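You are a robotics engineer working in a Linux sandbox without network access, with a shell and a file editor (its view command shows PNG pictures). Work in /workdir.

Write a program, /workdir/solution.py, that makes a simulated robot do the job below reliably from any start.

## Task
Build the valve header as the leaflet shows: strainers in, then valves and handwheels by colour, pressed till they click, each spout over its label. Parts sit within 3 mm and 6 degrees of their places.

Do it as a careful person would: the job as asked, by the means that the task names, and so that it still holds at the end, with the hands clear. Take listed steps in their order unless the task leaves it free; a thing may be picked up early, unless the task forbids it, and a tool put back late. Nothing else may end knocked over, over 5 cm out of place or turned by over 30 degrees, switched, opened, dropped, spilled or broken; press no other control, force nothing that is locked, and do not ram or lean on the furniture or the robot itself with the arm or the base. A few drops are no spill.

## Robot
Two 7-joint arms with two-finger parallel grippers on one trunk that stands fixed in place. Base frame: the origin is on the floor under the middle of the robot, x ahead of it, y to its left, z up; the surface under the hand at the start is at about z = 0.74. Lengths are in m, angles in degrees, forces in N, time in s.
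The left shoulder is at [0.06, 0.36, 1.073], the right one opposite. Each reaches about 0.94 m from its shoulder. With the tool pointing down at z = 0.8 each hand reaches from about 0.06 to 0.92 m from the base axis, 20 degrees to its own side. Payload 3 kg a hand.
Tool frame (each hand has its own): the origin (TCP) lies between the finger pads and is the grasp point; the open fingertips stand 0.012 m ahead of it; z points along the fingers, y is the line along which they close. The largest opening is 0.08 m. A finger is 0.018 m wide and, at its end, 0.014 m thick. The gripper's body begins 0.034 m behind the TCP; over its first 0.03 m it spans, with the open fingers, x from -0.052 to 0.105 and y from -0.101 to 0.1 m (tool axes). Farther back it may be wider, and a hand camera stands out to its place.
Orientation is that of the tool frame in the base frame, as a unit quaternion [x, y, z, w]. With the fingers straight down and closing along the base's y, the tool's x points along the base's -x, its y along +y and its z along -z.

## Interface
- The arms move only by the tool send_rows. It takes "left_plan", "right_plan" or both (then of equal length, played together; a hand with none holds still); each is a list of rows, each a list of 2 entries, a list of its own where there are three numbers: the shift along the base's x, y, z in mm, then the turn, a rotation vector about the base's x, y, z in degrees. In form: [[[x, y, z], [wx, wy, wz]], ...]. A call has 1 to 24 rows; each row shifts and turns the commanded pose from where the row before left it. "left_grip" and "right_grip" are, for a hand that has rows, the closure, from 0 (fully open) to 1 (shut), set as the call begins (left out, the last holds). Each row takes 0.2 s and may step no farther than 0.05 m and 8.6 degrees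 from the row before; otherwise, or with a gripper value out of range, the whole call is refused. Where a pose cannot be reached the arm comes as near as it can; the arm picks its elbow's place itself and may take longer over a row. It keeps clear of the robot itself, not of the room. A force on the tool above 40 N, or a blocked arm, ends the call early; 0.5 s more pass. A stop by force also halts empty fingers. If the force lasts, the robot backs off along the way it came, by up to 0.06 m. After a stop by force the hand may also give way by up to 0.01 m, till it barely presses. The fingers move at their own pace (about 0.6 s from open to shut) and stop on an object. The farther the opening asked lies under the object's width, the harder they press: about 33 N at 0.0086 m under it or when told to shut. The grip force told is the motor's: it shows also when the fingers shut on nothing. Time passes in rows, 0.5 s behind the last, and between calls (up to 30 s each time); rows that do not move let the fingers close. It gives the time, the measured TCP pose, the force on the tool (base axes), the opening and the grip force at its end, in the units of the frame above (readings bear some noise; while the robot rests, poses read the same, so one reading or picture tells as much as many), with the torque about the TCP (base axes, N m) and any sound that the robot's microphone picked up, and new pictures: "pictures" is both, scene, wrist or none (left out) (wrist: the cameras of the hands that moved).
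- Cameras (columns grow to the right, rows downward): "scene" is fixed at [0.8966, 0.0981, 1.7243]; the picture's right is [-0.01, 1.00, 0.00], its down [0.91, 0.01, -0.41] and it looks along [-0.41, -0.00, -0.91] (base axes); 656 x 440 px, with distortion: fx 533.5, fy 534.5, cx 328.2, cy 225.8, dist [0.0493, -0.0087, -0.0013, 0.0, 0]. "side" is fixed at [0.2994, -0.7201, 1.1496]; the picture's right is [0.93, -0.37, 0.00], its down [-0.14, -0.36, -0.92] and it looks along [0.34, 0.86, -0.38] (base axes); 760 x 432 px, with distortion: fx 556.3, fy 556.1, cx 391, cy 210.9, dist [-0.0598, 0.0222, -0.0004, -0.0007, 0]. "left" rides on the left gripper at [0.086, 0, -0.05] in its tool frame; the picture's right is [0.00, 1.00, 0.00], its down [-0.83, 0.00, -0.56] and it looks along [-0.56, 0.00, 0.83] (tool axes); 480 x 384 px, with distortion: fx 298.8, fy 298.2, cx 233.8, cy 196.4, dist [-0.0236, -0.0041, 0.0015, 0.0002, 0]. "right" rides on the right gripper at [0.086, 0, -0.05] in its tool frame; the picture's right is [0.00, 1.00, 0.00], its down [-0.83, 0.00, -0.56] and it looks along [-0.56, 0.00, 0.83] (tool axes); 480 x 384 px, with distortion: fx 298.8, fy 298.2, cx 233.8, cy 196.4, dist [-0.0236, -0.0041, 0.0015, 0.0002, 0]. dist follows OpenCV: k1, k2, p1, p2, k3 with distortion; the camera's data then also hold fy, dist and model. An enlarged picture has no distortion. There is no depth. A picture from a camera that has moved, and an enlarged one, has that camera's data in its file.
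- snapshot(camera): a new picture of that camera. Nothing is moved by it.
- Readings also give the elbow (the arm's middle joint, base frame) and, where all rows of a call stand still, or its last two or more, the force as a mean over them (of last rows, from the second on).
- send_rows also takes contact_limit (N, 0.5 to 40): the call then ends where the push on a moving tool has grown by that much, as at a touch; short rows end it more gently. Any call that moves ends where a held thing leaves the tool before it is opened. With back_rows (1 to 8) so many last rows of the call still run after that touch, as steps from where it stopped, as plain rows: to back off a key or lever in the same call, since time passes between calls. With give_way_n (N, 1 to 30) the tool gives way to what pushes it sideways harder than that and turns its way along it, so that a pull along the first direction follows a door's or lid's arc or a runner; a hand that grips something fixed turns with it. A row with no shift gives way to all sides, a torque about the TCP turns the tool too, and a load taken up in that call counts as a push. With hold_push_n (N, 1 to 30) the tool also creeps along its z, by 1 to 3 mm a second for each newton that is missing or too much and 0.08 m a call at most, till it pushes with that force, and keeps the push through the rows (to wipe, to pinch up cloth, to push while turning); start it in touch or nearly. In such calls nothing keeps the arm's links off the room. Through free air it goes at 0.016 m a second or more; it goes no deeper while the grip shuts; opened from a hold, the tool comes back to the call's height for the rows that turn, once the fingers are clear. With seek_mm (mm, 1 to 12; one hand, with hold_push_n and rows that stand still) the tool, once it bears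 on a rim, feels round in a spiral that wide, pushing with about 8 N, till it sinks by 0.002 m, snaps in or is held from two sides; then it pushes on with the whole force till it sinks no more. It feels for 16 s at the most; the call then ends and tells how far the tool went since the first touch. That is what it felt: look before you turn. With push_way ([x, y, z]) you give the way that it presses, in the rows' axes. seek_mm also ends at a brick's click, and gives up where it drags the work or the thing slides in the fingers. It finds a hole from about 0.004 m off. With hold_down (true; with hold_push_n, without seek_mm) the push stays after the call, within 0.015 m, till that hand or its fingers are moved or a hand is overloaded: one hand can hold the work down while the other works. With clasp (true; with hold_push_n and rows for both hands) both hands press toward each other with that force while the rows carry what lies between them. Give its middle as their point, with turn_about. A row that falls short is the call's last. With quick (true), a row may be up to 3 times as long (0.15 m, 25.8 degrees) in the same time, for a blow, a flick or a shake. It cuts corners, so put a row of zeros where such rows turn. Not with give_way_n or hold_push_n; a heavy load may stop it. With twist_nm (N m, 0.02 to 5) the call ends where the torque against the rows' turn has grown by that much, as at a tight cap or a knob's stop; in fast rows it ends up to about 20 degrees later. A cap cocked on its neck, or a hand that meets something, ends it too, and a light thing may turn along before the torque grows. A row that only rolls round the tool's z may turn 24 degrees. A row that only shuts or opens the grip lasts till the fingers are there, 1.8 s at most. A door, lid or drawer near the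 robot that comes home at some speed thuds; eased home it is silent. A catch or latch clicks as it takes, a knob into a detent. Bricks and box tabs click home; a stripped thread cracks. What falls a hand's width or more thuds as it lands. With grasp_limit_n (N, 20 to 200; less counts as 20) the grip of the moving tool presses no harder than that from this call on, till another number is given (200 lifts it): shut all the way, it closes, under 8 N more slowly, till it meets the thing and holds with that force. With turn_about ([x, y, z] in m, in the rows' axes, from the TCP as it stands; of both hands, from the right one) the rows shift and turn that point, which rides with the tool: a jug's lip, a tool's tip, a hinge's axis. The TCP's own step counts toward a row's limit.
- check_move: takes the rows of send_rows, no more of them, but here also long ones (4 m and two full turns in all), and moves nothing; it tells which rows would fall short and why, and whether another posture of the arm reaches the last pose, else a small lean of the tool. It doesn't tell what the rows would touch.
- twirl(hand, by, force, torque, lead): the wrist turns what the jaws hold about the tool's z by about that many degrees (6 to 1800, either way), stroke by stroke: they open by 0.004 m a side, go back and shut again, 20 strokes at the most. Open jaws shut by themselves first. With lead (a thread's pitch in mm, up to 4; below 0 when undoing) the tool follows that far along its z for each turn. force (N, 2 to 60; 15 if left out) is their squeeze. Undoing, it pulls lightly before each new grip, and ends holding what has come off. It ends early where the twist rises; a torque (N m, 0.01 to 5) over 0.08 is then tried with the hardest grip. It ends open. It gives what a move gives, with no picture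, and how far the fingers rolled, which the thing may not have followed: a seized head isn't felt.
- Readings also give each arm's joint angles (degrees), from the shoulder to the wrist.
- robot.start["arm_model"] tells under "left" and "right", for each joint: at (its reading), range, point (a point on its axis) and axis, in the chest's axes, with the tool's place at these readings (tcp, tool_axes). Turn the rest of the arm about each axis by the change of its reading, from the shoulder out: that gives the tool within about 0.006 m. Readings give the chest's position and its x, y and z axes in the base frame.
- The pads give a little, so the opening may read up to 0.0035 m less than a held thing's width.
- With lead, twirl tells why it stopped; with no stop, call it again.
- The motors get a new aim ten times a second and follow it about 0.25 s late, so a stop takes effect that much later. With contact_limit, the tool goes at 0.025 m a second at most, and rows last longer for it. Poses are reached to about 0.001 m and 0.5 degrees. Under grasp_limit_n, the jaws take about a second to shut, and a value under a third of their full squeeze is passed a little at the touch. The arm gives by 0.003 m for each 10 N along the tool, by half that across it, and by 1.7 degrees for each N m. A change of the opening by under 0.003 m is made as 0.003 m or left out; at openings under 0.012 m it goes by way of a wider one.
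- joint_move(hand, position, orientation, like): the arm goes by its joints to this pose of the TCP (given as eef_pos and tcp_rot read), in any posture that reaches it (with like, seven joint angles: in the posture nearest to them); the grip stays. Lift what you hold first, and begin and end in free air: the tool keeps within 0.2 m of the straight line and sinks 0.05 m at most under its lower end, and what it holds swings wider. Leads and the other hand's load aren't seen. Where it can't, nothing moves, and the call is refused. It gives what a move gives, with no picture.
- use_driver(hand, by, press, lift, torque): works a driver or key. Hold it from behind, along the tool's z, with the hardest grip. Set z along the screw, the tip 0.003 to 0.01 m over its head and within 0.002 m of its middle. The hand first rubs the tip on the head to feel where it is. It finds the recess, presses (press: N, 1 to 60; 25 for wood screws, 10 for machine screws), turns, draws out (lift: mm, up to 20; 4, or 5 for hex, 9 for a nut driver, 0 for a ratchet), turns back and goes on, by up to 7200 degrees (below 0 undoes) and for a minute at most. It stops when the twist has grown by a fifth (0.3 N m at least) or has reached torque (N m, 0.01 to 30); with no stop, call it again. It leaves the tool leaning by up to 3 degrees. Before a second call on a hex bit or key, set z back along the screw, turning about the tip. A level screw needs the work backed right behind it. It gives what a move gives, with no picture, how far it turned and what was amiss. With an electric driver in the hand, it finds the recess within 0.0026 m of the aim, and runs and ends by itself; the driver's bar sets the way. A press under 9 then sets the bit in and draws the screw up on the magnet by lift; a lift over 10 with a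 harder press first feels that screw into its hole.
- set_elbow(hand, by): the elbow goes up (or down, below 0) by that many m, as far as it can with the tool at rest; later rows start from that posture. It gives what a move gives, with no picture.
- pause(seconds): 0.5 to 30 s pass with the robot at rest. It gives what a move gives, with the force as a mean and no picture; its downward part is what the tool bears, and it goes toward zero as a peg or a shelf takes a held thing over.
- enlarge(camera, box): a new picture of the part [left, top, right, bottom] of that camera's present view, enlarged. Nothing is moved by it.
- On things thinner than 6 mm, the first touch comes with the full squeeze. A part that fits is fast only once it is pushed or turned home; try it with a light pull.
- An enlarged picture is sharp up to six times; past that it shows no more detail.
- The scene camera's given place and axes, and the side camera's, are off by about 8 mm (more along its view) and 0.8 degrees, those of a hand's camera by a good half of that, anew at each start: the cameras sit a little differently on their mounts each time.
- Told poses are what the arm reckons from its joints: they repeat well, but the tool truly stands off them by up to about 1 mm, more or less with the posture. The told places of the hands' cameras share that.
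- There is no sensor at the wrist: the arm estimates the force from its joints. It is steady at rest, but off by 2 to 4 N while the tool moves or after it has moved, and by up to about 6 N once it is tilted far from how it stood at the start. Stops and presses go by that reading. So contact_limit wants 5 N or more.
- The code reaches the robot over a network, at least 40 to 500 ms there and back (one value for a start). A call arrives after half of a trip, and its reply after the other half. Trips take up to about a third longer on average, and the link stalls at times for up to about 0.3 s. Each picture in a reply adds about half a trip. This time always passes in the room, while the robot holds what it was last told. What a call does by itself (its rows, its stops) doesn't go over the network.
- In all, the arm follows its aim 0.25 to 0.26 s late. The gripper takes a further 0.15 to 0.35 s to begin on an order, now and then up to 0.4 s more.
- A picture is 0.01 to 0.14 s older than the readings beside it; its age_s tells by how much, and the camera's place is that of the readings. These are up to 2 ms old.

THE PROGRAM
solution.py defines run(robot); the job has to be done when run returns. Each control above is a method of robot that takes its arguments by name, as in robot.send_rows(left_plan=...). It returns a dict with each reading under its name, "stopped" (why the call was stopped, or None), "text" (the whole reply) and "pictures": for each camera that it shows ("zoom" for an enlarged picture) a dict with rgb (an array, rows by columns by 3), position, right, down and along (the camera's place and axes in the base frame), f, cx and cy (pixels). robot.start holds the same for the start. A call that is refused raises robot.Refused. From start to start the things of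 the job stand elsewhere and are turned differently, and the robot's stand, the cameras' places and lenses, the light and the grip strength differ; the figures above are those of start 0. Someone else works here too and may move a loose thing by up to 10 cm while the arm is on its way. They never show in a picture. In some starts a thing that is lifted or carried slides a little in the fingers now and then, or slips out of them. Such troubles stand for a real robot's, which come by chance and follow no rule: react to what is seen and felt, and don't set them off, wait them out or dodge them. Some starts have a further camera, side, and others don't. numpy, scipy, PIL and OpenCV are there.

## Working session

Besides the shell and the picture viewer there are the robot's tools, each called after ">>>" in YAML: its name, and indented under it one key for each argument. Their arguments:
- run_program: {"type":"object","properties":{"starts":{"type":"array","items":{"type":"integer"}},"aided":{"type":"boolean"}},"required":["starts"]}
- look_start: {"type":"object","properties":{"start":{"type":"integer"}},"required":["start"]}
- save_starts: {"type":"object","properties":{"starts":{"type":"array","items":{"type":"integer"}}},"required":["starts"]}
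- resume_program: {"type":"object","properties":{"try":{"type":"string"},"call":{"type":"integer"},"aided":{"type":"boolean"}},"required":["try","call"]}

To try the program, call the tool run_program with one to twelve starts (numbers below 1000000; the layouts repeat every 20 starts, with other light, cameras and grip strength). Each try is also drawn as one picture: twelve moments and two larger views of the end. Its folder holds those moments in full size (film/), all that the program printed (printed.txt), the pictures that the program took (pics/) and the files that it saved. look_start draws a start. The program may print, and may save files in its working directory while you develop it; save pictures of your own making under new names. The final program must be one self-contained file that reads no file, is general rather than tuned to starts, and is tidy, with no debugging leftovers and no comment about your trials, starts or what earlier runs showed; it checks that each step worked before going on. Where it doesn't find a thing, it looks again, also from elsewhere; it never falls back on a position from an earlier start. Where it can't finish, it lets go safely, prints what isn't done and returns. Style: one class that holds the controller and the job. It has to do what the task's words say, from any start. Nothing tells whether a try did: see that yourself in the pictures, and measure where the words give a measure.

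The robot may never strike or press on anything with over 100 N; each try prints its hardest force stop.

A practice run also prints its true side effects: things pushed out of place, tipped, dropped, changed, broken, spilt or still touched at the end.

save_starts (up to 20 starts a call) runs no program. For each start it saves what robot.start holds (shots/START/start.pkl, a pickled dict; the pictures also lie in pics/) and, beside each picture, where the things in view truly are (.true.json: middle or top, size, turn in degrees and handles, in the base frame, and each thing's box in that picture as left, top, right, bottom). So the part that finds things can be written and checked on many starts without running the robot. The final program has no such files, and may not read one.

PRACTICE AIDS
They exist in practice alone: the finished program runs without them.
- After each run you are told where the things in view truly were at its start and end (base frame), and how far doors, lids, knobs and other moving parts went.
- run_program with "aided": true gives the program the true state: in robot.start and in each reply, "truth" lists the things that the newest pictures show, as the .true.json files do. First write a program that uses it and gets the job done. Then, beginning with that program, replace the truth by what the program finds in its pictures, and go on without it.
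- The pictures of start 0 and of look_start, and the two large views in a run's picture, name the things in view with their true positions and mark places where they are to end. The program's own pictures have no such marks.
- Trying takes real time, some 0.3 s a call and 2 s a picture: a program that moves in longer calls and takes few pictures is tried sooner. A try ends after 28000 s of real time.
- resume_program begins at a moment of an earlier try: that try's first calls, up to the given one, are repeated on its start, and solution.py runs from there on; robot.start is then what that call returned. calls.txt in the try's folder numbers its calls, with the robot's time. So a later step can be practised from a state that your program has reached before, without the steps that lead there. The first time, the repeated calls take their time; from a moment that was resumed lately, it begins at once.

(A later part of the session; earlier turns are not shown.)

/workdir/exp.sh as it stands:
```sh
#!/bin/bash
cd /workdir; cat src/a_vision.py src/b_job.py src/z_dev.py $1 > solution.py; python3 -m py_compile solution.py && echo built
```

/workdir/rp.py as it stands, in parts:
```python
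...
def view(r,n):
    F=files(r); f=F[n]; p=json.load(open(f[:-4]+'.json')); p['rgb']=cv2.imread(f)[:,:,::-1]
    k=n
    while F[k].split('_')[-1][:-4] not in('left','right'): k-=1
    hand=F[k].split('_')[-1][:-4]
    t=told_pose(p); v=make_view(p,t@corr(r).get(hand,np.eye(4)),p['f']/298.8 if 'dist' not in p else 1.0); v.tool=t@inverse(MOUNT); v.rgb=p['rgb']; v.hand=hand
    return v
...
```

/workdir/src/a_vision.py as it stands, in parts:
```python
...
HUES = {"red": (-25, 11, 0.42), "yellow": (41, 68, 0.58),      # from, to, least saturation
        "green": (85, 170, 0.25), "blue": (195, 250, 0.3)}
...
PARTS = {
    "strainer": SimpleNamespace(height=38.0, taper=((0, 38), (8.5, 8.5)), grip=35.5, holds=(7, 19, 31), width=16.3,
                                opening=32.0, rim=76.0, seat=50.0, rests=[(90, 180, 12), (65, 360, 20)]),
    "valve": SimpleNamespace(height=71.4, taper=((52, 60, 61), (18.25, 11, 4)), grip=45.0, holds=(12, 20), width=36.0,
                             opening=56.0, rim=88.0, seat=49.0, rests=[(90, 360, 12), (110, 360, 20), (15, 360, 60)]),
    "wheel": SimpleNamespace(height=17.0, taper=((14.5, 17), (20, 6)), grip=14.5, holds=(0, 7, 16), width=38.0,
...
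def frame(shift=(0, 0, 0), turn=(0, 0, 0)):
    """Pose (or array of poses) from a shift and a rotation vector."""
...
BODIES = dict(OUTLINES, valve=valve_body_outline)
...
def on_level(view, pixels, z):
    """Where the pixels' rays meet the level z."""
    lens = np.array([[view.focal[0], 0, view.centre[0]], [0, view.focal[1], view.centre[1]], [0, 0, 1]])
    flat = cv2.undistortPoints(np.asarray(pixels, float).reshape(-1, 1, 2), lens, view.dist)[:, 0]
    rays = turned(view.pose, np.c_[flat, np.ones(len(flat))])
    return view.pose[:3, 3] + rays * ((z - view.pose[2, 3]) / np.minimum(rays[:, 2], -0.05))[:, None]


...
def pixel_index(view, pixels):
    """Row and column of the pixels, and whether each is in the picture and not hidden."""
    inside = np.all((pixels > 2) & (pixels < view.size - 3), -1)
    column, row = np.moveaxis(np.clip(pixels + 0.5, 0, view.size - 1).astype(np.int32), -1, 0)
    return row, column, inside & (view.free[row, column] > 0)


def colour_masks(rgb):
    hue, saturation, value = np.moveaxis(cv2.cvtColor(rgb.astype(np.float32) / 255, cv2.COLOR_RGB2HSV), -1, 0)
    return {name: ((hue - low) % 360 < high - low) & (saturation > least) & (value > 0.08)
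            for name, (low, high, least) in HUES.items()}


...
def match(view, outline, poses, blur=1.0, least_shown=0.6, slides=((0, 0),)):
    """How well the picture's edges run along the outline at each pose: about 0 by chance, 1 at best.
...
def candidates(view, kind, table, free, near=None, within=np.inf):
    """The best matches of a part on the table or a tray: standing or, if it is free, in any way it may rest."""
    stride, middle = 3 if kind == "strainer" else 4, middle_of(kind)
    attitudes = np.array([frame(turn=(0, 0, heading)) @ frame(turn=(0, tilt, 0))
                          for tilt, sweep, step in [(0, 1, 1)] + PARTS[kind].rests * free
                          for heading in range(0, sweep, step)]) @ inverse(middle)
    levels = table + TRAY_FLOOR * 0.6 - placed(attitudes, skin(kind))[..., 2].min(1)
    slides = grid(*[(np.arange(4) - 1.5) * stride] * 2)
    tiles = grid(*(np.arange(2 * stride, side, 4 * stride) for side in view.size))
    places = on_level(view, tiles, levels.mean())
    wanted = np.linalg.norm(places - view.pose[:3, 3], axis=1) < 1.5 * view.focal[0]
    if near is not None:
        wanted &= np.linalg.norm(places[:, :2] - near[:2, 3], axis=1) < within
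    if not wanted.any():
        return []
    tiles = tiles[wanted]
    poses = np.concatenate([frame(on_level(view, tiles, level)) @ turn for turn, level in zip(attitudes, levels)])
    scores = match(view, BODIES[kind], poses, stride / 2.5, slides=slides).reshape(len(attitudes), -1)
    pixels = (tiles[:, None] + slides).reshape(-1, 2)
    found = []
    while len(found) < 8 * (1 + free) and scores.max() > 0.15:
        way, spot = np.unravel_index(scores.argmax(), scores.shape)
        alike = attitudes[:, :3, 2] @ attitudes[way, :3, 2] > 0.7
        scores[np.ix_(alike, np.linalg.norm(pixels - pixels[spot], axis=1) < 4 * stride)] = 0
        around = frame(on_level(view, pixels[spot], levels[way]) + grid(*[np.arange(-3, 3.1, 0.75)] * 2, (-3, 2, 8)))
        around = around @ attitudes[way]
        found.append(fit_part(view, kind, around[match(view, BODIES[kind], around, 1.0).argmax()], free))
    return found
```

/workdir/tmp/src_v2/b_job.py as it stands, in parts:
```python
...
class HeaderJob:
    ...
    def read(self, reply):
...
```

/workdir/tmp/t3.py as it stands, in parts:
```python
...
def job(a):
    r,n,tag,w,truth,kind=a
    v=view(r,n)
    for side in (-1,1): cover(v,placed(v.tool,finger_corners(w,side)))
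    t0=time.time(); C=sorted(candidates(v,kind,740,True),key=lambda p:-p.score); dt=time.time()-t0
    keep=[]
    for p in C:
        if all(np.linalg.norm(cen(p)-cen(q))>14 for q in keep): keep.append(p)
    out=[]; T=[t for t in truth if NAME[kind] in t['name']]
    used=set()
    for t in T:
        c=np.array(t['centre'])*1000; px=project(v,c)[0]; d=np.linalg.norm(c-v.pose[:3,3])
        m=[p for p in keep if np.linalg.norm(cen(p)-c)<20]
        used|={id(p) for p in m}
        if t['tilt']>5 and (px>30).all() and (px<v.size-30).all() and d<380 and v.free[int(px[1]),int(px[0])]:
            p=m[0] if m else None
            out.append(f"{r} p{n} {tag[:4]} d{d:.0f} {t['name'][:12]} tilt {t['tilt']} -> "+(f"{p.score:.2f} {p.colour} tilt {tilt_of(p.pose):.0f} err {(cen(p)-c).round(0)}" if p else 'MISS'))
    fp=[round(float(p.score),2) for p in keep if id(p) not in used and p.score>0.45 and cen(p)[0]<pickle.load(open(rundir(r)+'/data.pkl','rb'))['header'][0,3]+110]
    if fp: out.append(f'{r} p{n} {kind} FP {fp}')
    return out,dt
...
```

View /workdir/tmp/a.jpg

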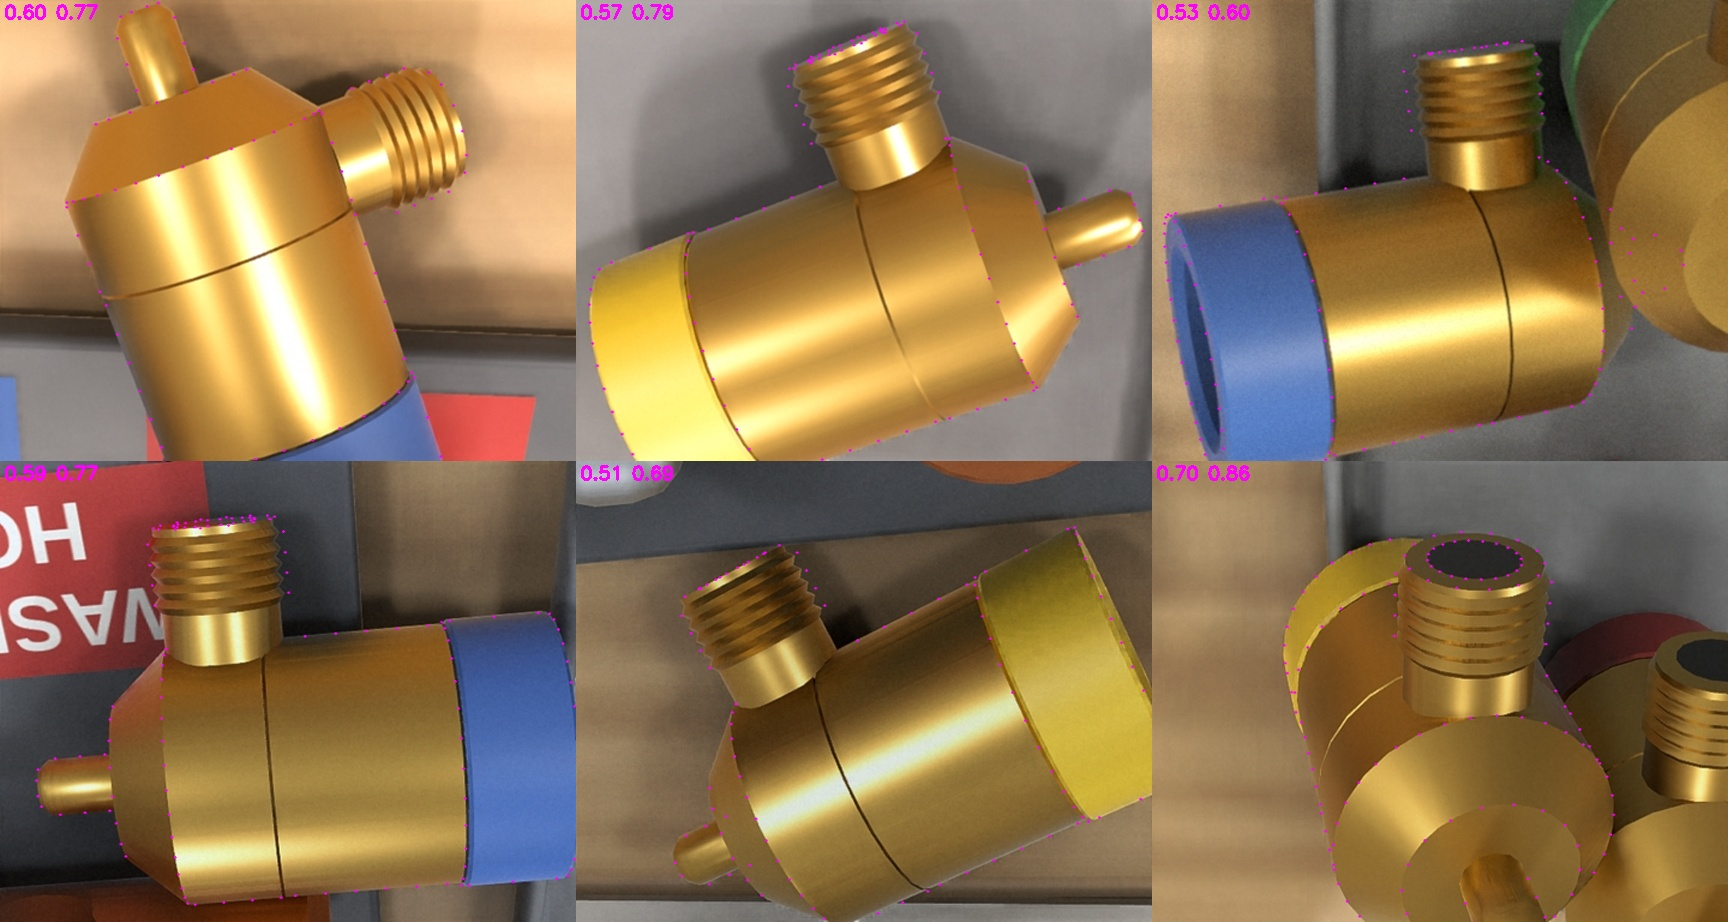

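```bash
cd /workdir && python3 - <<'EOF'
s=open('src/a_vision.py').read()
s=s.replace('''def colour_masks(rgb):
    hue, saturation, value = np.moveaxis(cv2.cvtColor(rgb.astype(np.float32) / 255, cv2.COLOR_RGB2HSV), -1, 0)
    return {name: ((hue - low) % 360 < high - low) & (saturation > least) & (value > 0.08)
            for name, (low, high, least) in HUES.items()}
''','''def colour_masks(rgb, hues=HUES):
    hue, saturation, value = np.moveaxis(cv2.cvtColor(rgb.astype(np.float32) / 255, cv2.COLOR_RGB2HSV), -1, 0)
    return {name: ((hue - low) % 360 < high - low) & (saturation > least) & (value > 0.08)
            for name, (low, high, least) in hues.items()}


def likeness(view, kind, pixels):
    """Share of the picture around each pixel that has the look of the part's material."""
    hues = {"strainer": {"any": (0, 360, 0.3)}, "valve": {"brass": (29, 60, 0.52)}, "wheel": HUES}[kind]
    mask = np.any(list(colour_masks(view.image, hues).values()), axis=0) != (kind == "strainer")
    row, column, _ = pixel_index(view, pixels)
    return cv2.GaussianBlur(mask.astype(np.float32), (0, 0), view.zoom * PARTS[kind].width / 5)[row, column]
''')
old=s[s.index("    places = on_level(view, tiles, levels.mean())"):s.index("    found = []\n    while len(found)")]
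new='''    places = on_level(view, tiles, levels.mean())
    wanted = np.linalg.norm(places - view.pose[:3, 3], axis=1) < 1.5 * view.focal[0]
    if near is not None:
        wanted &= np.linalg.norm(places[:, :2] - near[:2, 3], axis=1) < within
    weights = np.minimum(likeness(view, kind, tiles[:, None] + slides) / 0.6, 1) if free else np.ones((len(tiles), 16))
    wanted &= weights.max(1) > 0.5
    if not wanted.any():
        return []
    tiles, pixels = tiles[wanted], (tiles[wanted, None] + slides).reshape(-1, 2)
    poses = np.concatenate([frame(on_level(view, tiles, level)) @ turn for turn, level in zip(attitudes, levels)])
    scores = match(view, BODIES[kind], poses, stride / 2.5, slides=slides).reshape(len(attitudes), -1)
    scores *= weights[wanted].ravel()
'''
s=s.replace(old,new)
open('src/a_vision.py','w').write(s)
s=open('tmp/t3.py').read()
s=s.replace("Pool(4)","Pool(2)").replace("p.score>0.45","p.score>0.5 and (p.colour or kind=='strainer')")
open('tmp/t3.py','w').write(s)
EOF
export OMP_NUM_THREADS=1; python3 tmp/t3.py valve
```

```text
15_0 p50 look d247 yellow push- tilt 90 -> 0.61 yellow tilt 91 err [-0. -0.  0.]
15_0 p52 valve FP [0.51]
15_0 p53 look d265 blue push-fi tilt 109 -> MISS
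15_0 p54 look d333 yellow push- tilt 90 -> 0.37 None tilt 113 err [ 1. -7. -9.]
15_0 p59 blue d186 blue push-fi tilt 109 -> 0.60 blue tilt 110 err [-1. -1.  0.]
15_0 p62 blue d181 blue push-fi tilt 109 -> 0.53 blue tilt 109 err [-1. -1. -0.]
15_0 p63 yell d186 yellow push- tilt 90 -> 0.57 yellow tilt 91 err [ 0. -0. -2.]
15_0 p66 yell d181 yellow push- tilt 90 -> 0.66 yellow tilt 90 err [-0. -1.  0.]
15_5 p57 valve FP [0.55, 0.52]
15_5 p58 look d262 blue push-fi tilt 109 -> 0.49 blue tilt 110 err [-3.  0. -3.]
15_5 p59 look d232 blue push-fi tilt 109 -> 0.29 blue tilt 114 err [ 2.  3. 12.]
15_5 p61 valve FP [0.56]
15_5 p62 look d329 blue push-fi tilt 109 -> 0.28 blue tilt 88 err [-3. -7.  7.]
15_5 p63 look d306 blue push-fi tilt 109 -> 0.40 blue tilt 107 err [ 6. -1. -6.]
15_5 p72 blue d197 blue push-fi tilt 109 -> 0.53 blue tilt 108 err [-1.  0.  1.]
15_5 p75 blue d193 blue push-fi tilt 109 -> 0.45 blue tilt 111 err [-2. -3. -4.]
15_7 p53 look d248 yellow push- tilt 12 -> 0.38 yellow tilt 16 err [14. 11. -8.]
15_7 p54 look d224 yellow push- tilt 12 -> 0.69 None tilt 12 err [1. 1. 0.]
15_7 p58 look d321 yellow push- tilt 12 -> 0.59 yellow tilt 12 err [ 2.  0. -1.]
15_7 p63 yell d157 yellow push- tilt 12 -> 0.56 None tilt 13 err [3. 2. 1.]
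15_7 p66 yell d154 yellow push- tilt 12 -> 0.39 None tilt 14 err [10.  9. -9.]
15_9 p62 look d224 blue push-fi tilt 89 -> 0.50 blue tilt 89 err [ 0.  0. -1.]
15_9 p62 look d267 yellow push- tilt 90 -> MISS
15_9 p66 look d287 blue push-fi tilt 89 -> 0.55 blue tilt 90 err [-0. -0. -0.]
15_9 p66 look d369 yellow push- tilt 90 -> 0.38 None tilt 108 err [-9. -3.  1.]
15_9 p67 look d316 blue push-fi tilt 89 -> 0.61 blue tilt 88 err [-1.  1.  1.]
15_9 p76 blue d184 blue push-fi tilt 89 -> 0.33 blue tilt 89 err [4. 0. 4.]
15_9 p76 blue d266 yellow push- tilt 90 -> MISS
15_9 p79 blue d179 blue push-fi tilt 89 -> 0.51 blue tilt 89 err [ 0. -1. -1.]
15_9 p79 blue d236 yellow push- tilt 90 -> 0.38 None tilt 113 err [-0. -8. 17.]
15_9 p84 yell d193 yellow push- tilt 90 -> 0.52 yellow tilt 88 err [1. 0. 1.]
15_9 p87 yell d189 yellow push- tilt 90 -> 0.51 yellow tilt 93 err [ 2.  2. -3.]
15_12 p56 valve FP [0.54, 0.5]
1.2950795888900757
```

```bash
cd /workdir && ls && wc -l src/* && cat build.sh exp.sh && cat src/a_vision.py
```

```text
__pycache__
base.py
build.sh
exp.sh
fit_h.py
geo.py
layouts.txt
meas.py
meas2.py
meas3.py
meas4.py
meas5.py
mont.py
pics
pk.py
rp.py
runs
shots
solution.py
src
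start0
t.py
tmp
tv.py
  572 src/a_vision.py
  575 src/b_job.py
   65 src/z_dev.py
 1212 total
#!/bin/bash
cd /workdir
if [ "$1" = final ]; then cat src/a_vision.py src/b_job.py > solution.py; else cat src/a_vision.py src/b_job.py src/z_dev.py > solution.py; fi
python3 -m py_compile solution.py && wc -l solution.py
#!/bin/bash
cd /workdir; cat src/a_vision.py src/b_job.py src/z_dev.py $1 > solution.py; python3 -m py_compile solution.py && echo built
"""Builds the valve header: strainers into the ports, then valves and handwheels by colour.

Things are found by matching their outlines to the edges in the hand cameras' pictures.
Lengths are in mm and angles in degrees; a pose is a 4 x 4 matrix in the base frame.
A part's frame has its origin in the middle of its foot and z along its axis; a valve's spout
points along -x. The header's frame lies on the table under the row of ports, with y along
that row and the labels toward -x.
"""
from types import SimpleNamespace

import cv2
import numpy as np
from scipy import ndimage
from scipy.spatial.transform import Rotation

TABLE = 740.0
TRAY_FLOOR = 5.0
PORT_Y = (-120.0, -40.0, 40.0, 120.0)
PORT_TOP = 76.0
LABEL_X, LABEL_Z, LABEL_SIZE = -58.0, 11.2, (30.0, 60.0)
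HUES = {"red": (-25, 11, 0.42), "yellow": (41, 68, 0.58),      # from, to, least saturation
        "green": (85, 170, 0.25), "blue": (195, 250, 0.3)}

# Turned shapes. A ring is an edge: radius, height, slopes of the normals of the two faces that
# meet in it, number of samples. A flank is a cylinder's silhouette: radius, from, to, samples.
PROFILES = {
    "strainer": dict(rings=[(6.95, 38, 45, 90, 24), (8.5, 1.9, -45, 0, 18), (6.95, 0, -90, -45, 12)],
                     flanks=[(8.5, 4, 35, 10)],
                     stripes=[(8.55, z, 0, 0, 12) for z in range(7, 32, 3)]),
    "valve": dict(rings=[(18.25, 0, -90, 0, 36), (18.25, 14.3, 0, 0, 30), (17.96, 51.7, 0, 41, 36),
                         (10.95, 59.75, 41, 90, 18), (2.8, 71.35, 45, 90, 8)],
                  flanks=[(18.25, 1, 13, 3), (17.82, 16, 37, 6), (17.96, 39, 51, 4), (3.96, 62, 69, 3)]),
    "wheel": dict(rings=[(19.5, 0, -90, 0, 44), (19.5, 14.5, 0, 76, 52)], flanks=[]),
    "spout": dict(rings=[(5.4, 34, 78, 90, 20), (8.0, 34, 30, 90, 14)], flanks=[(9.0, 24, 32, 4)]),
    "port": dict(rings=[(9.07, 74.7, 90, 90, 20), (12.4, 76, 0, 90, 20)], flanks=[(12.4, 54, 73, 4)]),
}
SPOUT_Z = 43.5
PAD = SimpleNamespace(half=8.84, thick=9.53, back=-5.0, front=10.1)
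SURE = 0.55                                    # a match this good is taken for the thing
FINGERTIP = 12.0
SHOULDERS = {"left": (60.0, 360.0), "right": (60.0, -360.0)}
EASY_REACH, FULL_REACH = 770.0, 805.0

# taper: heights and the radii there; grip: the TCP's height over the foot of a standing part;
# holds: the heights at which a fallen one may be taken; width: the opening that a good grip reads;
# rim and seat: the foot's height over the table where it starts to go in and where it is home;
# rests: the tilts at which a fallen part is looked for, each with the range and step of its heading.
PARTS = {
    "strainer": SimpleNamespace(height=38.0, taper=((0, 38), (8.5, 8.5)), grip=35.5, holds=(7, 19, 31), width=16.3,
                                opening=32.0, rim=76.0, seat=50.0, rests=[(90, 180, 12), (65, 360, 20)]),
    "valve": SimpleNamespace(height=71.4, taper=((52, 60, 61), (18.25, 11, 4)), grip=45.0, holds=(12, 20), width=36.0,
                             opening=56.0, rim=88.0, seat=49.0, rests=[(90, 360, 12), (110, 360, 20), (15, 360, 60)]),
    "wheel": SimpleNamespace(height=17.0, taper=((14.5, 17), (20, 6)), grip=14.5, holds=(0, 7, 16), width=38.0,
                             opening=49.0, rim=120.5, seat=109.0, rests=[(28, 360, 45), (60, 360, 30), (90, 180, 15)]),
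}


# ---------------------------------------------------------------- geometry

def frame(shift=(0, 0, 0), turn=(0, 0, 0)):
    """Pose (or array of poses) from a shift and a rotation vector."""
    shift, turn = np.broadcast_arrays(np.asarray(shift, float), np.asarray(turn, float))
    pose = np.zeros(shift.shape[:-1] + (4, 4))
    rotation = Rotation.from_rotvec(np.radians(turn.reshape(-1, 3))).as_matrix()
    pose[..., :3, :3] = rotation.reshape(shift.shape[:-1] + (3, 3))
    pose[..., :3, 3] = shift
    pose[..., 3, 3] = 1
    return pose


def inverse(pose):
    return np.linalg.inv(pose)


def turned(pose, vectors):
    return vectors @ np.swapaxes(pose[..., :3, :3], -1, -2)


def placed(pose, points):
    return turned(pose, points) + pose[..., None, :3, 3]


def turn_of(pose):
    return Rotation.from_matrix(pose[:3, :3]).as_rotvec(degrees=True)


def yaw_of(pose):
    return np.degrees(np.arctan2(-pose[0, 1], pose[1, 1]))


def tilt_of(pose):
    return np.degrees(np.arccos(np.clip(pose[2, 2], -1, 1)))


def wrapped(angle, period=360):
    return (angle + period / 2) % period - period / 2


def raised(pose, height):
    return frame((0, 0, height)) @ pose


def levelled(pose):
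    return frame(pose[:3, 3], (0, 0, yaw_of(pose)))


def apart(a, b):
    """Distance of two poses, seen from above."""
    return np.linalg.norm(a[:2, 3] - b[:2, 3])


def grid(*axes):
    return np.stack(np.meshgrid(*axes, indexing="ij"), -1).reshape(-1, len(axes))


# ---------------------------------------------------------------- outlines
# An outline is a function of the eye's places (B x 3, in the thing's frame). It gives
# B x N x 8: point, tangent, whether it is seen, and whether it is a dark line, not a step.

def samples(points, tangents, seen, stripe=False):
    out = np.empty(seen.shape + (8,), np.float32)
    out[..., :3], out[..., 3:6], out[..., 6], out[..., 7] = points, tangents, seen, stripe
    return out


def lathe(name, eye):
    profile = PROFILES[name]
    bearing = np.arctan2(eye[:, 1], eye[:, 0])[:, None]
    distance, height = np.hypot(eye[:, 0], eye[:, 1])[:, None], eye[:, 2:]
    pieces = []
    for key in ("rings", "stripes"):
        for radius, z, below, above, count in profile.get(key, ()):
            angle = (np.arange(count) + 0.5) * 2 * np.pi / count
            ahead = distance * np.cos(angle) - radius
            seen = np.any([ahead * np.cos(s) + (height - z) * np.sin(s) > 0.05 * distance
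                           for s in np.radians([below, above])], axis=0)
            c, s = np.cos(bearing + angle), np.sin(bearing + angle)
            pieces.append(samples(np.stack([radius * c, radius * s, np.full_like(c, z)], -1),
                                  np.stack([-s, c, 0 * c], -1), seen, key == "stripes"))
    for radius, low, high, count in profile["flanks"]:
        angle = bearing + np.repeat([-1, 1], count) * np.arccos(radius / np.maximum(distance, radius))
        z = np.broadcast_to(np.tile(np.linspace(low, high, count), 2), angle.shape)
        pieces.append(samples(np.stack([radius * np.cos(angle), radius * np.sin(angle), z], -1),
                              (0, 0, 1), np.broadcast_to(distance > 2 * radius, angle.shape)))
    return np.concatenate(pieces, 1)


def lathe_at(name, pose, eye):
    out = lathe(name, placed(inverse(pose), eye))
    out[..., :3], out[..., 3:6] = placed(pose, out[..., :3]), turned(pose, out[..., 3:6])
    return out


def segments(ends, count, eye):
    ends = np.asarray(ends, float)
    along = ends[:, 1] - ends[:, 0]
    points = ends[:, None, 0] + along[:, None] * np.linspace(0.1, 0.9, count)[:, None]
    tangents = np.repeat(along / np.linalg.norm(along, axis=1, keepdims=True), count, 0)
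    return samples(points.reshape(-1, 3), tangents, np.ones((len(eye), len(tangents)), bool))


def shaded(out, eye, balls):
    """Marks as unseen what lies behind the given balls (x, y, z, radius)."""
    rays = eye[:, None] - out[..., :3]
    rays /= np.linalg.norm(rays, axis=-1, keepdims=True)
    for *centre, radius in balls:
        offset = centre - out[..., :3]
        along = (offset * rays).sum(-1)
        out[..., 6] *= (along < 0) | ((offset ** 2).sum(-1) - along ** 2 > radius ** 2)
    return out


def strainer_outline(eye):
    return lathe("strainer", eye)


def wheel_outline(eye):
    return lathe("wheel", eye)


def valve_body_outline(eye):
    return lathe("valve", eye)


def valve_outline(eye):
    spout = lathe_at("spout", frame((0, 0, SPOUT_Z), (0, -90, 0)), eye)
    body = shaded(lathe("valve", eye), eye, [(-24, 0, SPOUT_Z, 9.5), (-30, 0, SPOUT_Z, 9.5), (0, 0, 67, 2.5)])
    return np.concatenate([body, shaded(spout, eye, [(0, 0, 25, 18), (0, 0, 43, 18)])], 1)


def header_outline(bare):
    """Outline of the labels and of the ports with the given numbers."""
    corners = np.array([(-1, -1), (1, -1), (1, 1), (-1, 1)]) * LABEL_SIZE / 2
    edges = [[(LABEL_X + x, middle + y, LABEL_Z) for x, y in corners[[k - 1, k]]]
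             for middle in PORT_Y for k in range(4)]
    return lambda eye: np.concatenate(
        [segments(edges, 9, eye)] + [lathe_at("port", frame((0, PORT_Y[k], 0)), eye) for k in bare], 1)


def pads_outline(opening):
    """Edges of the finger pads in the tool's frame."""
    edges = []
    for side in (-1, 1):
        inner, outer = side * (opening / 2 + 1.5), side * (opening / 2 + PAD.thick)
        edges += [[(PAD.half, outer, PAD.front), (PAD.half, outer, PAD.back)],
                  [(PAD.half, inner, PAD.front), (PAD.half, outer, PAD.front)],
                  [(PAD.half, inner, PAD.back), (PAD.half, outer, PAD.back)],
                  [(-PAD.half, inner, PAD.back), (-PAD.half, outer - side, PAD.back)]]
    return lambda eye: segments(edges, 10, eye)


OUTLINES = {"strainer": strainer_outline, "valve": valve_outline, "wheel": wheel_outline}
BODIES = dict(OUTLINES, valve=valve_body_outline)


# ---------------------------------------------------------------- pictures

def told_pose(picture):
    u, _, v = np.linalg.svd(np.array([picture["right"], picture["down"], picture["along"]]).T)
    pose = frame(np.asarray(picture["position"]) * 1000)
    pose[:3, :3] = u @ v
    return pose


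def make_view(picture, pose, zoom=1.0):
    """A picture with its lens, its camera's pose and what the searches need of it."""
    rgb = np.asarray(picture["rgb"]).astype(np.float32)
    smooth = cv2.GaussianBlur(rgb, (0, 0), 0.7)
    gx, gy = (cv2.Sobel(smooth, -1, dx, 1 - dx) / 8 for dx in (1, 0))
    tensor = np.dstack([(gx * gx - gy * gy).sum(2), (2 * gx * gy).sum(2), (gx * gx + gy * gy).sum(2)])
    return SimpleNamespace(
        pose=pose, zoom=zoom, image=smooth, tensor=tensor, fields={},
        noise=max(float(np.sqrt(np.percentile(tensor[..., 2], 35))), 1.0),
        free=np.ones(rgb.shape[:2], np.uint8), size=np.array(rgb.shape[1::-1]),
        focal=np.array([picture["f"], picture.get("fy", picture["f"])]),
        centre=np.array([picture["cx"], picture["cy"]]) - 0.5,
        dist=np.asarray(picture.get("dist", np.zeros(5)), float))


def to_pixels(view, points):
    """Pixels of points given in the camera's frame."""
    depth = np.maximum(points[..., 2], 5)
    x, y = np.clip(points[..., 0] / depth, -1.5, 1.5), np.clip(points[..., 1] / depth, -1.5, 1.5)
    k1, k2, p1, p2, k3 = map(float, view.dist)
    r = x * x + y * y
    gain = 1 + r * (k1 + r * (k2 + r * k3))
    return np.stack([x * gain + 2 * p1 * x * y + p2 * (r + 2 * x * x),
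                     y * gain + p1 * (r + 2 * y * y) + 2 * p2 * x * y], -1) * view.focal + view.centre


def project(view, points):
    return to_pixels(view, placed(inverse(view.pose), np.atleast_2d(points)))


def on_level(view, pixels, z):
    """Where the pixels' rays meet the level z."""
    lens = np.array([[view.focal[0], 0, view.centre[0]], [0, view.focal[1], view.centre[1]], [0, 0, 1]])
    flat = cv2.undistortPoints(np.asarray(pixels, float).reshape(-1, 1, 2), lens, view.dist)[:, 0]
    rays = turned(view.pose, np.c_[flat, np.ones(len(flat))])
    return view.pose[:3, 3] + rays * ((z - view.pose[2, 3]) / np.minimum(rays[:, 2], -0.05))[:, None]


def cover(view, points):
    """Marks the picture as hidden where the hull of these points lies."""
    hull = cv2.convexHull(np.round(project(view, points)).astype(np.int32))
    cv2.fillConvexPoly(view.free, hull, 0)


def pixel_index(view, pixels):
    """Row and column of the pixels, and whether each is in the picture and not hidden."""
    inside = np.all((pixels > 2) & (pixels < view.size - 3), -1)
    column, row = np.moveaxis(np.clip(pixels + 0.5, 0, view.size - 1).astype(np.int32), -1, 0)
    return row, column, inside & (view.free[row, column] > 0)


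def colour_masks(rgb, hues=HUES):
    hue, saturation, value = np.moveaxis(cv2.cvtColor(rgb.astype(np.float32) / 255, cv2.COLOR_RGB2HSV), -1, 0)
    return {name: ((hue - low) % 360 < high - low) & (saturation > least) & (value > 0.08)
            for name, (low, high, least) in hues.items()}


def likeness(view, kind, pixels):
    """Share of the picture around each pixel that has the look of the part's material."""
    hues = {"strainer": {"any": (0, 360, 0.3)}, "valve": {"brass": (29, 60, 0.52)}, "wheel": HUES}[kind]
    mask = np.any(list(colour_masks(view.image, hues).values()), axis=0) != (kind == "strainer")
    row, column, _ = pixel_index(view, pixels)
    return cv2.GaussianBlur(mask.astype(np.float32), (0, 0), view.zoom * PARTS[kind].width / 5)[row, column]


def colour_shares(view, points):
    """Share of each colour among those of the points that the picture shows."""
    row, column, shown = pixel_index(view, project(view, points))
    if shown.sum() < 4:
        return dict.fromkeys(HUES, 0.0)
    return {name: mask.mean() for name, mask in colour_masks(view.image[row[shown], column[shown]][None]).items()}


# ---------------------------------------------------------------- matching outlines to edges

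def drawn(view, outline, poses):
    """The outline at each pose: its samples, their pixels and their directions in the picture."""
    in_camera = inverse(view.pose) @ poses
    out = outline(inverse(in_camera)[:, :3, 3])
    in_camera = in_camera.astype(np.float32)
    points = placed(in_camera, out[..., :3])
    pixels = to_pixels(view, points)
    along = to_pixels(view, points + 0.2 * turned(in_camera, out[..., 3:6])) - pixels
    return out, pixels, along / (np.linalg.norm(along, axis=-1, keepdims=True) + 1e-9)


def match(view, outline, poses, blur=1.0, least_shown=0.6, slides=((0, 0),)):
    """How well the picture's edges run along the outline at each pose: about 0 by chance, 1 at best.
    With slides (pixels), each pose gets one score for each of them."""
    if blur not in view.fields:
        tensor = cv2.GaussianBlur(view.tensor, (0, 0), 0.6)
        field = tensor[..., :2] / (tensor[..., 2:] + (2.2 * view.noise) ** 2)
        view.fields[blur] = cv2.GaussianBlur(field, (0, 0), blur)
    scores = []
    for batch in np.array_split(poses, len(poses) * len(slides) // 1500 + 1):
        out, pixels, along = drawn(view, outline, batch)
        cosine, sine = along[..., 1] ** 2 - along[..., 0] ** 2, -2 * along.prod(-1)
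        row, column, shown = pixel_index(view, pixels + np.asarray(slides)[:, None, None])
        field, used = view.fields[blur][row, column], out[..., 6] * shown
        agree = ((field[..., 0] * cosine + field[..., 1] * sine) * used).sum(-1)
        scores.append(agree / np.maximum(used.sum(-1), least_shown * out[..., 6].sum(-1) + 1))
    return np.concatenate(scores, 1).T.ravel()


def nearest_edges(view, outline, pose, span):
    """For the outline's seen points, the edge within span pixels across it: points, edges, normals."""
    out, pixels, along = (a[0] for a in drawn(view, outline, pose[None]))
    keep = (out[:, 6] > 0) & pixel_index(view, pixels)[2]
    out, pixels, along = out[keep], pixels[keep], along[keep]
    if not len(out):
        return np.zeros((0, 3)), np.zeros((0, 2)), np.zeros((0, 2))
    normals = along[:, ::-1] * (-1, 1)
    steps = np.arange(-span - 3, span + 3.01, 0.5)
    across = 0
    for slide in (-1.2, 0, 1.2):
        at = (pixels + slide * along)[:, None] + steps[:, None] * normals[:, None]
        across = across + cv2.remap(view.image, at.astype(np.float32), None, cv2.INTER_CUBIC,
                                    borderMode=cv2.BORDER_REPLICATE) / 3
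    step = np.linalg.norm(across[:, 6:-2] - across[:, 2:-6], axis=2) / 2
    line = (across[:, 8:] + across[:, :-8] - 2 * across[:, 4:-4]).mean(2) / 2
    strength, steps = np.where(out[:, 7:] > 0, line, step), steps[5:-5]
    before, middle, after = strength[:, :-2], strength[:, 1:-1], strength[:, 2:]
    peaks = (middle >= before) & (middle > after) & (middle > 2 * view.noise)
    merit = peaks * np.sqrt(np.abs(middle)) * np.exp(-(steps / span) ** 2)
    best = np.arange(len(out)), merit.argmax(1)
    found = peaks[best]
    offset = steps[best[1]] + 0.25 * (before - after)[best] / np.minimum((before - 2 * middle + after)[best], -1e-6)
    return out[found, :3], (pixels + offset[:, None] * normals)[found], normals[found]


def pull(view, outline, pose, span, nudges):
    """Normal equations for the parameters of nudges, which are poses in the camera's frame:
    the present one, then one for a step of 0.01 in each parameter."""
    points, edges, normals = nearest_edges(view, outline, pose, span * view.zoom ** 0.6)
    errors = ((to_pixels(view, placed(nudges, points)) - edges) * normals).sum(-1) / view.zoom ** 0.6
    slopes = (errors[1:] - errors[0]) / 0.01
    weights = 1 / (1 + (errors[0] / max(span / 3, 0.4)) ** 2) ** 2
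    return (slopes * weights) @ slopes.T, (slopes * weights) @ errors[0]


def nudged(values):
    values = values + np.vstack([np.zeros(6), 0.01 * np.eye(6)])
    return frame(values[:, :3], values[:, 3:])


def refine(views, outline, pose, spread, spans=(4, 3, 3, 2, 2, 1.5, 1.5, 1.5), pivot=None):
    """Fits the outline to the edges. spread is how far it may shift along and turn about
    the axes of the pivot, which is its own pose unless another is given."""
    values, prior = np.zeros(6), 1 / np.square(spread)
    before = pose if pivot is None else pivot
    after = inverse(before) @ pose
    for span in spans:
        poses = before @ nudged(values) @ after
        matrix, vector = np.diag(prior), prior * values
        for view in views:
            a, b = pull(view, outline, poses[0], span, inverse(view.pose) @ poses)
            matrix, vector = matrix + a, vector + b
        values = values - np.linalg.solve(matrix, vector)
    return before @ frame(values[:3], values[3:]) @ after


def mount_error(views, header):
    """Fits one hand camera's true place on its mount to its pictures of its own finger pads and of
    the header, which the last of them showed at that pose. Gives that correction and the header's pose."""
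    told, last = [view.pose for view in views], views[-1]
    shifts = grid(*[np.arange(-14, 14.1, 0.7)] * 2, np.arange(-14, 15, 2.0))
    moves = last.pose @ frame(shifts) @ inverse(last.pose)
    best = sum(match(view, pads_outline(view.opening), view.pose @ frame(-shifts) @ inverse(view.pose) @ view.tool, 1.5)
               for view in views[-2:]).argmax()
    values, header = np.r_[shifts[best], np.zeros(9)], levelled(moves[best] @ header)
    prior = 1 / np.square([5, 5, 5, 0.6, 0.6, 0.6, 20, 20, 10, 0.01, 0.01, 5])
    ports = header_outline(range(4))
    for span in (4, 4, 4, 3, 3, 3, 2, 2, 1.5, 1.5, 1.5):
        mounts, headers = nudged(values[:6]), header @ nudged(values[6:])
        matrix, vector = np.diag(prior), prior * values
        for view, pose in zip(views, told):
            view.pose = pose @ mounts[0]
            cameras = inverse(pose @ mounts)
            a, b = pull(view, ports, headers[0], span, np.concatenate([cameras @ headers[0], cameras[0] @ headers[1:]]))
            matrix, vector = matrix + a, vector + b
            a, b = pull(view, pads_outline(view.opening), view.tool, min(span, 3), cameras @ view.tool)
            matrix[:6, :6] += 2 * a
            vector[:6] += 2 * b
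        values = values - np.linalg.solve(matrix, vector)
    return frame(values[:3], values[3:6]), header @ frame(values[6:9], values[9:])


# ---------------------------------------------------------------- finding things

def label_blobs(view, z):
    """Coloured patches of a label's size: colour, middle, yaw."""
    blobs = []
    for colour, mask in colour_masks(view.image).items():
        mask = cv2.morphologyEx(mask.astype(np.uint8), cv2.MORPH_CLOSE, np.ones((3, 3), np.uint8))
        for contour in cv2.findContours(mask, cv2.RETR_EXTERNAL, cv2.CHAIN_APPROX_NONE)[0]:
            if len(contour) < 40:
                continue
            flat = on_level(view, contour[:, 0], z)[:, :2].astype(np.float32)
            middle, (a, b), angle = cv2.minAreaRect(flat)
            if a > b:
                a, b, angle = b, a, angle + 90
            filled = cv2.contourArea(cv2.convexHull(flat)) / max(a * b, 1)
            if abs(a - LABEL_SIZE[0]) < 6 and abs(b - LABEL_SIZE[1]) < 8 and filled > 0.85:
                blobs.append((colour, np.array(middle), wrapped(angle, 180)))
    return blobs


def header_guesses(view, table, order):
    """Poses of the header that the labels in the picture allow; order is their colours, if known."""
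    blobs = label_blobs(view, table + LABEL_Z)
    for colour, middle, yaw in blobs:
        for _, other, _ in blobs:
            dx, dy = other - middle
            row = wrapped(np.degrees(np.arctan2(-dx, dy)), 180)
            if 60 < np.hypot(dx, dy) < 260 and abs(wrapped(row - yaw, 180)) < 6:
                yaw = row
        for slot, y in enumerate(PORT_Y):
            if order is None or order[slot] == colour:
                yield frame((*middle, table), (0, 0, yaw)) @ frame((-LABEL_X, -y, 0))


def label_colours(view, header):
    """The labels' colours, port by port: "plain" where there is none, None where it isn't seen."""
    rim = np.array([(x, y, 0) for x, y in grid(np.linspace(-13, 13, 5), np.linspace(-28, 28, 9))
                    if abs(x) > 12 or abs(y) > 27])
    colours = []
    for y in PORT_Y:
        points = placed(header, rim + (LABEL_X, y, LABEL_Z))
        shares = dict(colour_shares(view, points), plain=0.4)
        seen = pixel_index(view, project(view, points))[2].mean() > 0.4
        colours.append(max(shares, key=shares.get) if seen else None)
    return colours


def part_colour(view, kind, pose):
    """A wheel's colour or that of a valve's collar; None where it can't be told."""
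    eye = placed(inverse(pose), view.pose[None, :3, 3])
    angle = np.arctan2(eye[0, 1], eye[0, 0]) + np.radians(np.arange(-75, 76, 7.5))
    rings = [(18.3, 3), (18.3, 7), (18.3, 11)] if kind == "valve" else [(19.5, 7), (14, 15.5), (6, 16.5), (-10, 16)]
    points = np.vstack([np.c_[r * np.cos(angle), r * np.sin(angle), np.full_like(angle, z)] for r, z in rings])
    if kind == "valve":
        out = samples(points, 0, np.ones((1, len(points)), bool))
        points = points[shaded(out, eye, [(-24, 0, SPOUT_Z, 10), (-30, 0, SPOUT_Z, 10)])[0, :, 6] > 0]
    shares = colour_shares(view, placed(pose, points)) if len(points) else dict.fromkeys(HUES, 0.0)
    if kind == "valve":
        shares["yellow"] *= 0.3                    # brass looks much like it
    colour = max(shares, key=shares.get)
    return colour if shares[colour] > (0.15 if kind == "valve" else 0.6) else None


def spout_turned(view, pose):
    """The valve's pose turned about its axis to where the spout is seen."""
    poses = pose @ frame(turn=np.outer(np.arange(0, 360, 3), (0, 0, 1)))
    return poses[match(view, lambda eye: valve_outline(eye)[:, -42:], poses, 1.0).argmax()]


def rib_turned(view, pose):
    """The wheel's pose turned about its axis, by the least angle, to where its eight ribs are seen."""
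    angle = np.radians(np.arange(0, 360, 1.0))
    band = [placed(pose, np.c_[r * np.cos(angle), r * np.sin(angle), np.full_like(angle, 14.3)]) for r in (20.0, 20.4)]
    pixels = np.array([project(view, points) for points in band])
    seen = cv2.remap(view.image, pixels.astype(np.float32), None, cv2.INTER_LINEAR).mean(0)
    bumps = np.linalg.norm(seen - ndimage.median_filter(seen, (25, 1), mode="wrap"), axis=1)
    bumps = np.sqrt(bumps) * pixel_index(view, pixels[0])[2]
    folded = ndimage.gaussian_filter1d(bumps.reshape(8, 45).sum(0), 2, mode="wrap")
    return pose @ frame(turn=(0, 0, wrapped(float(folded.argmax()), 45)))


def skin(kind):
    """Points all over a part's surface."""
    shape = PARTS[kind]
    z, angle = grid(np.linspace(0, shape.height, 12), np.radians(np.arange(0, 360, 20))).T
    radius = np.interp(z, *shape.taper)
    points = np.c_[radius * np.cos(angle), radius * np.sin(angle), z]
    return np.vstack([points, spout_skin()]) if kind == "valve" else points


def spout_skin():
    x, angle = grid((-24, -29, -34), np.radians(np.arange(0, 360, 30))).T
    return np.c_[x, 9 * np.cos(angle), SPOUT_Z + 9 * np.sin(angle)]


def middle_of(kind):
    return frame((0, 0, PARTS[kind].height / 2))


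def bore_shown(view, pose):
    """Whether the face of the wheel that is turned to the camera has the dark bore in its middle."""
    eye = placed(inverse(pose), view.pose[None, :3, 3])[0]
    angle = np.radians(np.arange(0, 360, 30))
    shades = []
    for radius in (2, 11):
        points = np.c_[radius * np.cos(angle), radius * np.sin(angle), np.full_like(angle, 14.5 * (eye[2] > 7))]
        row, column, _ = pixel_index(view, project(view, placed(pose, points)))
        shades.append(np.median(view.image[row, column].max(1)))
    return shades[0] < 0.7 * shades[1]


def fit_part(view, kind, pose, free):
    """Fits a part near the pose, upright unless it is free to lean or lie; gives it as a record."""
    middle, lean = middle_of(kind), 12 if free else 0.3
    spread = (6, 6, 6 if free else 3, lean, lean, 0.01)
    if free:
        pose = refine([view], BODIES[kind], pose, spread, (7, 6, 6, 5, 5, 4), pose @ middle)
    if kind == "valve":
        pose = spout_turned(view, refine([view], BODIES[kind], pose, spread, (4, 3, 2, 2), pose @ middle))
        spread = (3, 3, 3, lean / 2, lean / 2, 5)
    pose = refine([view], OUTLINES[kind], pose, spread, pivot=pose @ middle)
    if kind == "wheel":
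        if bore_shown(view, pose) != (placed(inverse(pose), view.pose[None, :3, 3])[0, 2] < 7):
            pose = pose @ frame((0, 0, 14.5), (180, 0, 0))
        pose = rib_turned(view, pose)
    if kind == "strainer" and tilt_of(pose) > 90:
        pose = pose @ middle @ frame(turn=(180, 0, 0)) @ inverse(middle)
    return SimpleNamespace(kind=kind, pose=pose, score=match(view, OUTLINES[kind], pose[None], 0.6)[0],
                           colour=None if kind == "strainer" else part_colour(view, kind, pose))


def candidates(view, kind, table, free, near=None, within=np.inf):
    """The best matches of a part on the table or a tray: standing or, if it is free, in any way it may rest."""
    stride, middle = 3 if kind == "strainer" else 4, middle_of(kind)
    attitudes = np.array([frame(turn=(0, 0, heading)) @ frame(turn=(0, tilt, 0))
                          for tilt, sweep, step in [(0, 1, 1)] + PARTS[kind].rests * free
                          for heading in range(0, sweep, step)]) @ inverse(middle)
    levels = table + TRAY_FLOOR * 0.6 - placed(attitudes, skin(kind))[..., 2].min(1)
    slides = grid(*[(np.arange(4) - 1.5) * stride] * 2)
    tiles = grid(*(np.arange(2 * stride, side, 4 * stride) for side in view.size))
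    places = on_level(view, tiles, levels.mean())
    wanted = np.linalg.norm(places - view.pose[:3, 3], axis=1) < 1.5 * view.focal[0]
    if near is not None:
        wanted &= np.linalg.norm(places[:, :2] - near[:2, 3], axis=1) < within
    weights = np.minimum(likeness(view, kind, tiles[:, None] + slides) / 0.6, 1) if free else np.ones((len(tiles), 16))
    wanted &= weights.max(1) > 0.5
    if not wanted.any():
        return []
    tiles, pixels = tiles[wanted], (tiles[wanted, None] + slides).reshape(-1, 2)
    poses = np.concatenate([frame(on_level(view, tiles, level)) @ turn for turn, level in zip(attitudes, levels)])
    scores = match(view, BODIES[kind], poses, stride / 2.5, slides=slides).reshape(len(attitudes), -1)
    scores *= weights[wanted].ravel()
    found = []
    while len(found) < 8 * (1 + free) and scores.max() > 0.15:
        way, spot = np.unravel_index(scores.argmax(), scores.shape)
        alike = attitudes[:, :3, 2] @ attitudes[way, :3, 2] > 0.7
        scores[np.ix_(alike, np.linalg.norm(pixels - pixels[spot], axis=1) < 4 * stride)] = 0
        around = frame(on_level(view, pixels[spot], levels[way]) + grid(*[np.arange(-3, 3.1, 0.75)] * 2, (-3, 2, 8)))
        around = around @ attitudes[way]
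        found.append(fit_part(view, kind, around[match(view, BODIES[kind], around, 1.0).argmax()], free))
    return found
```

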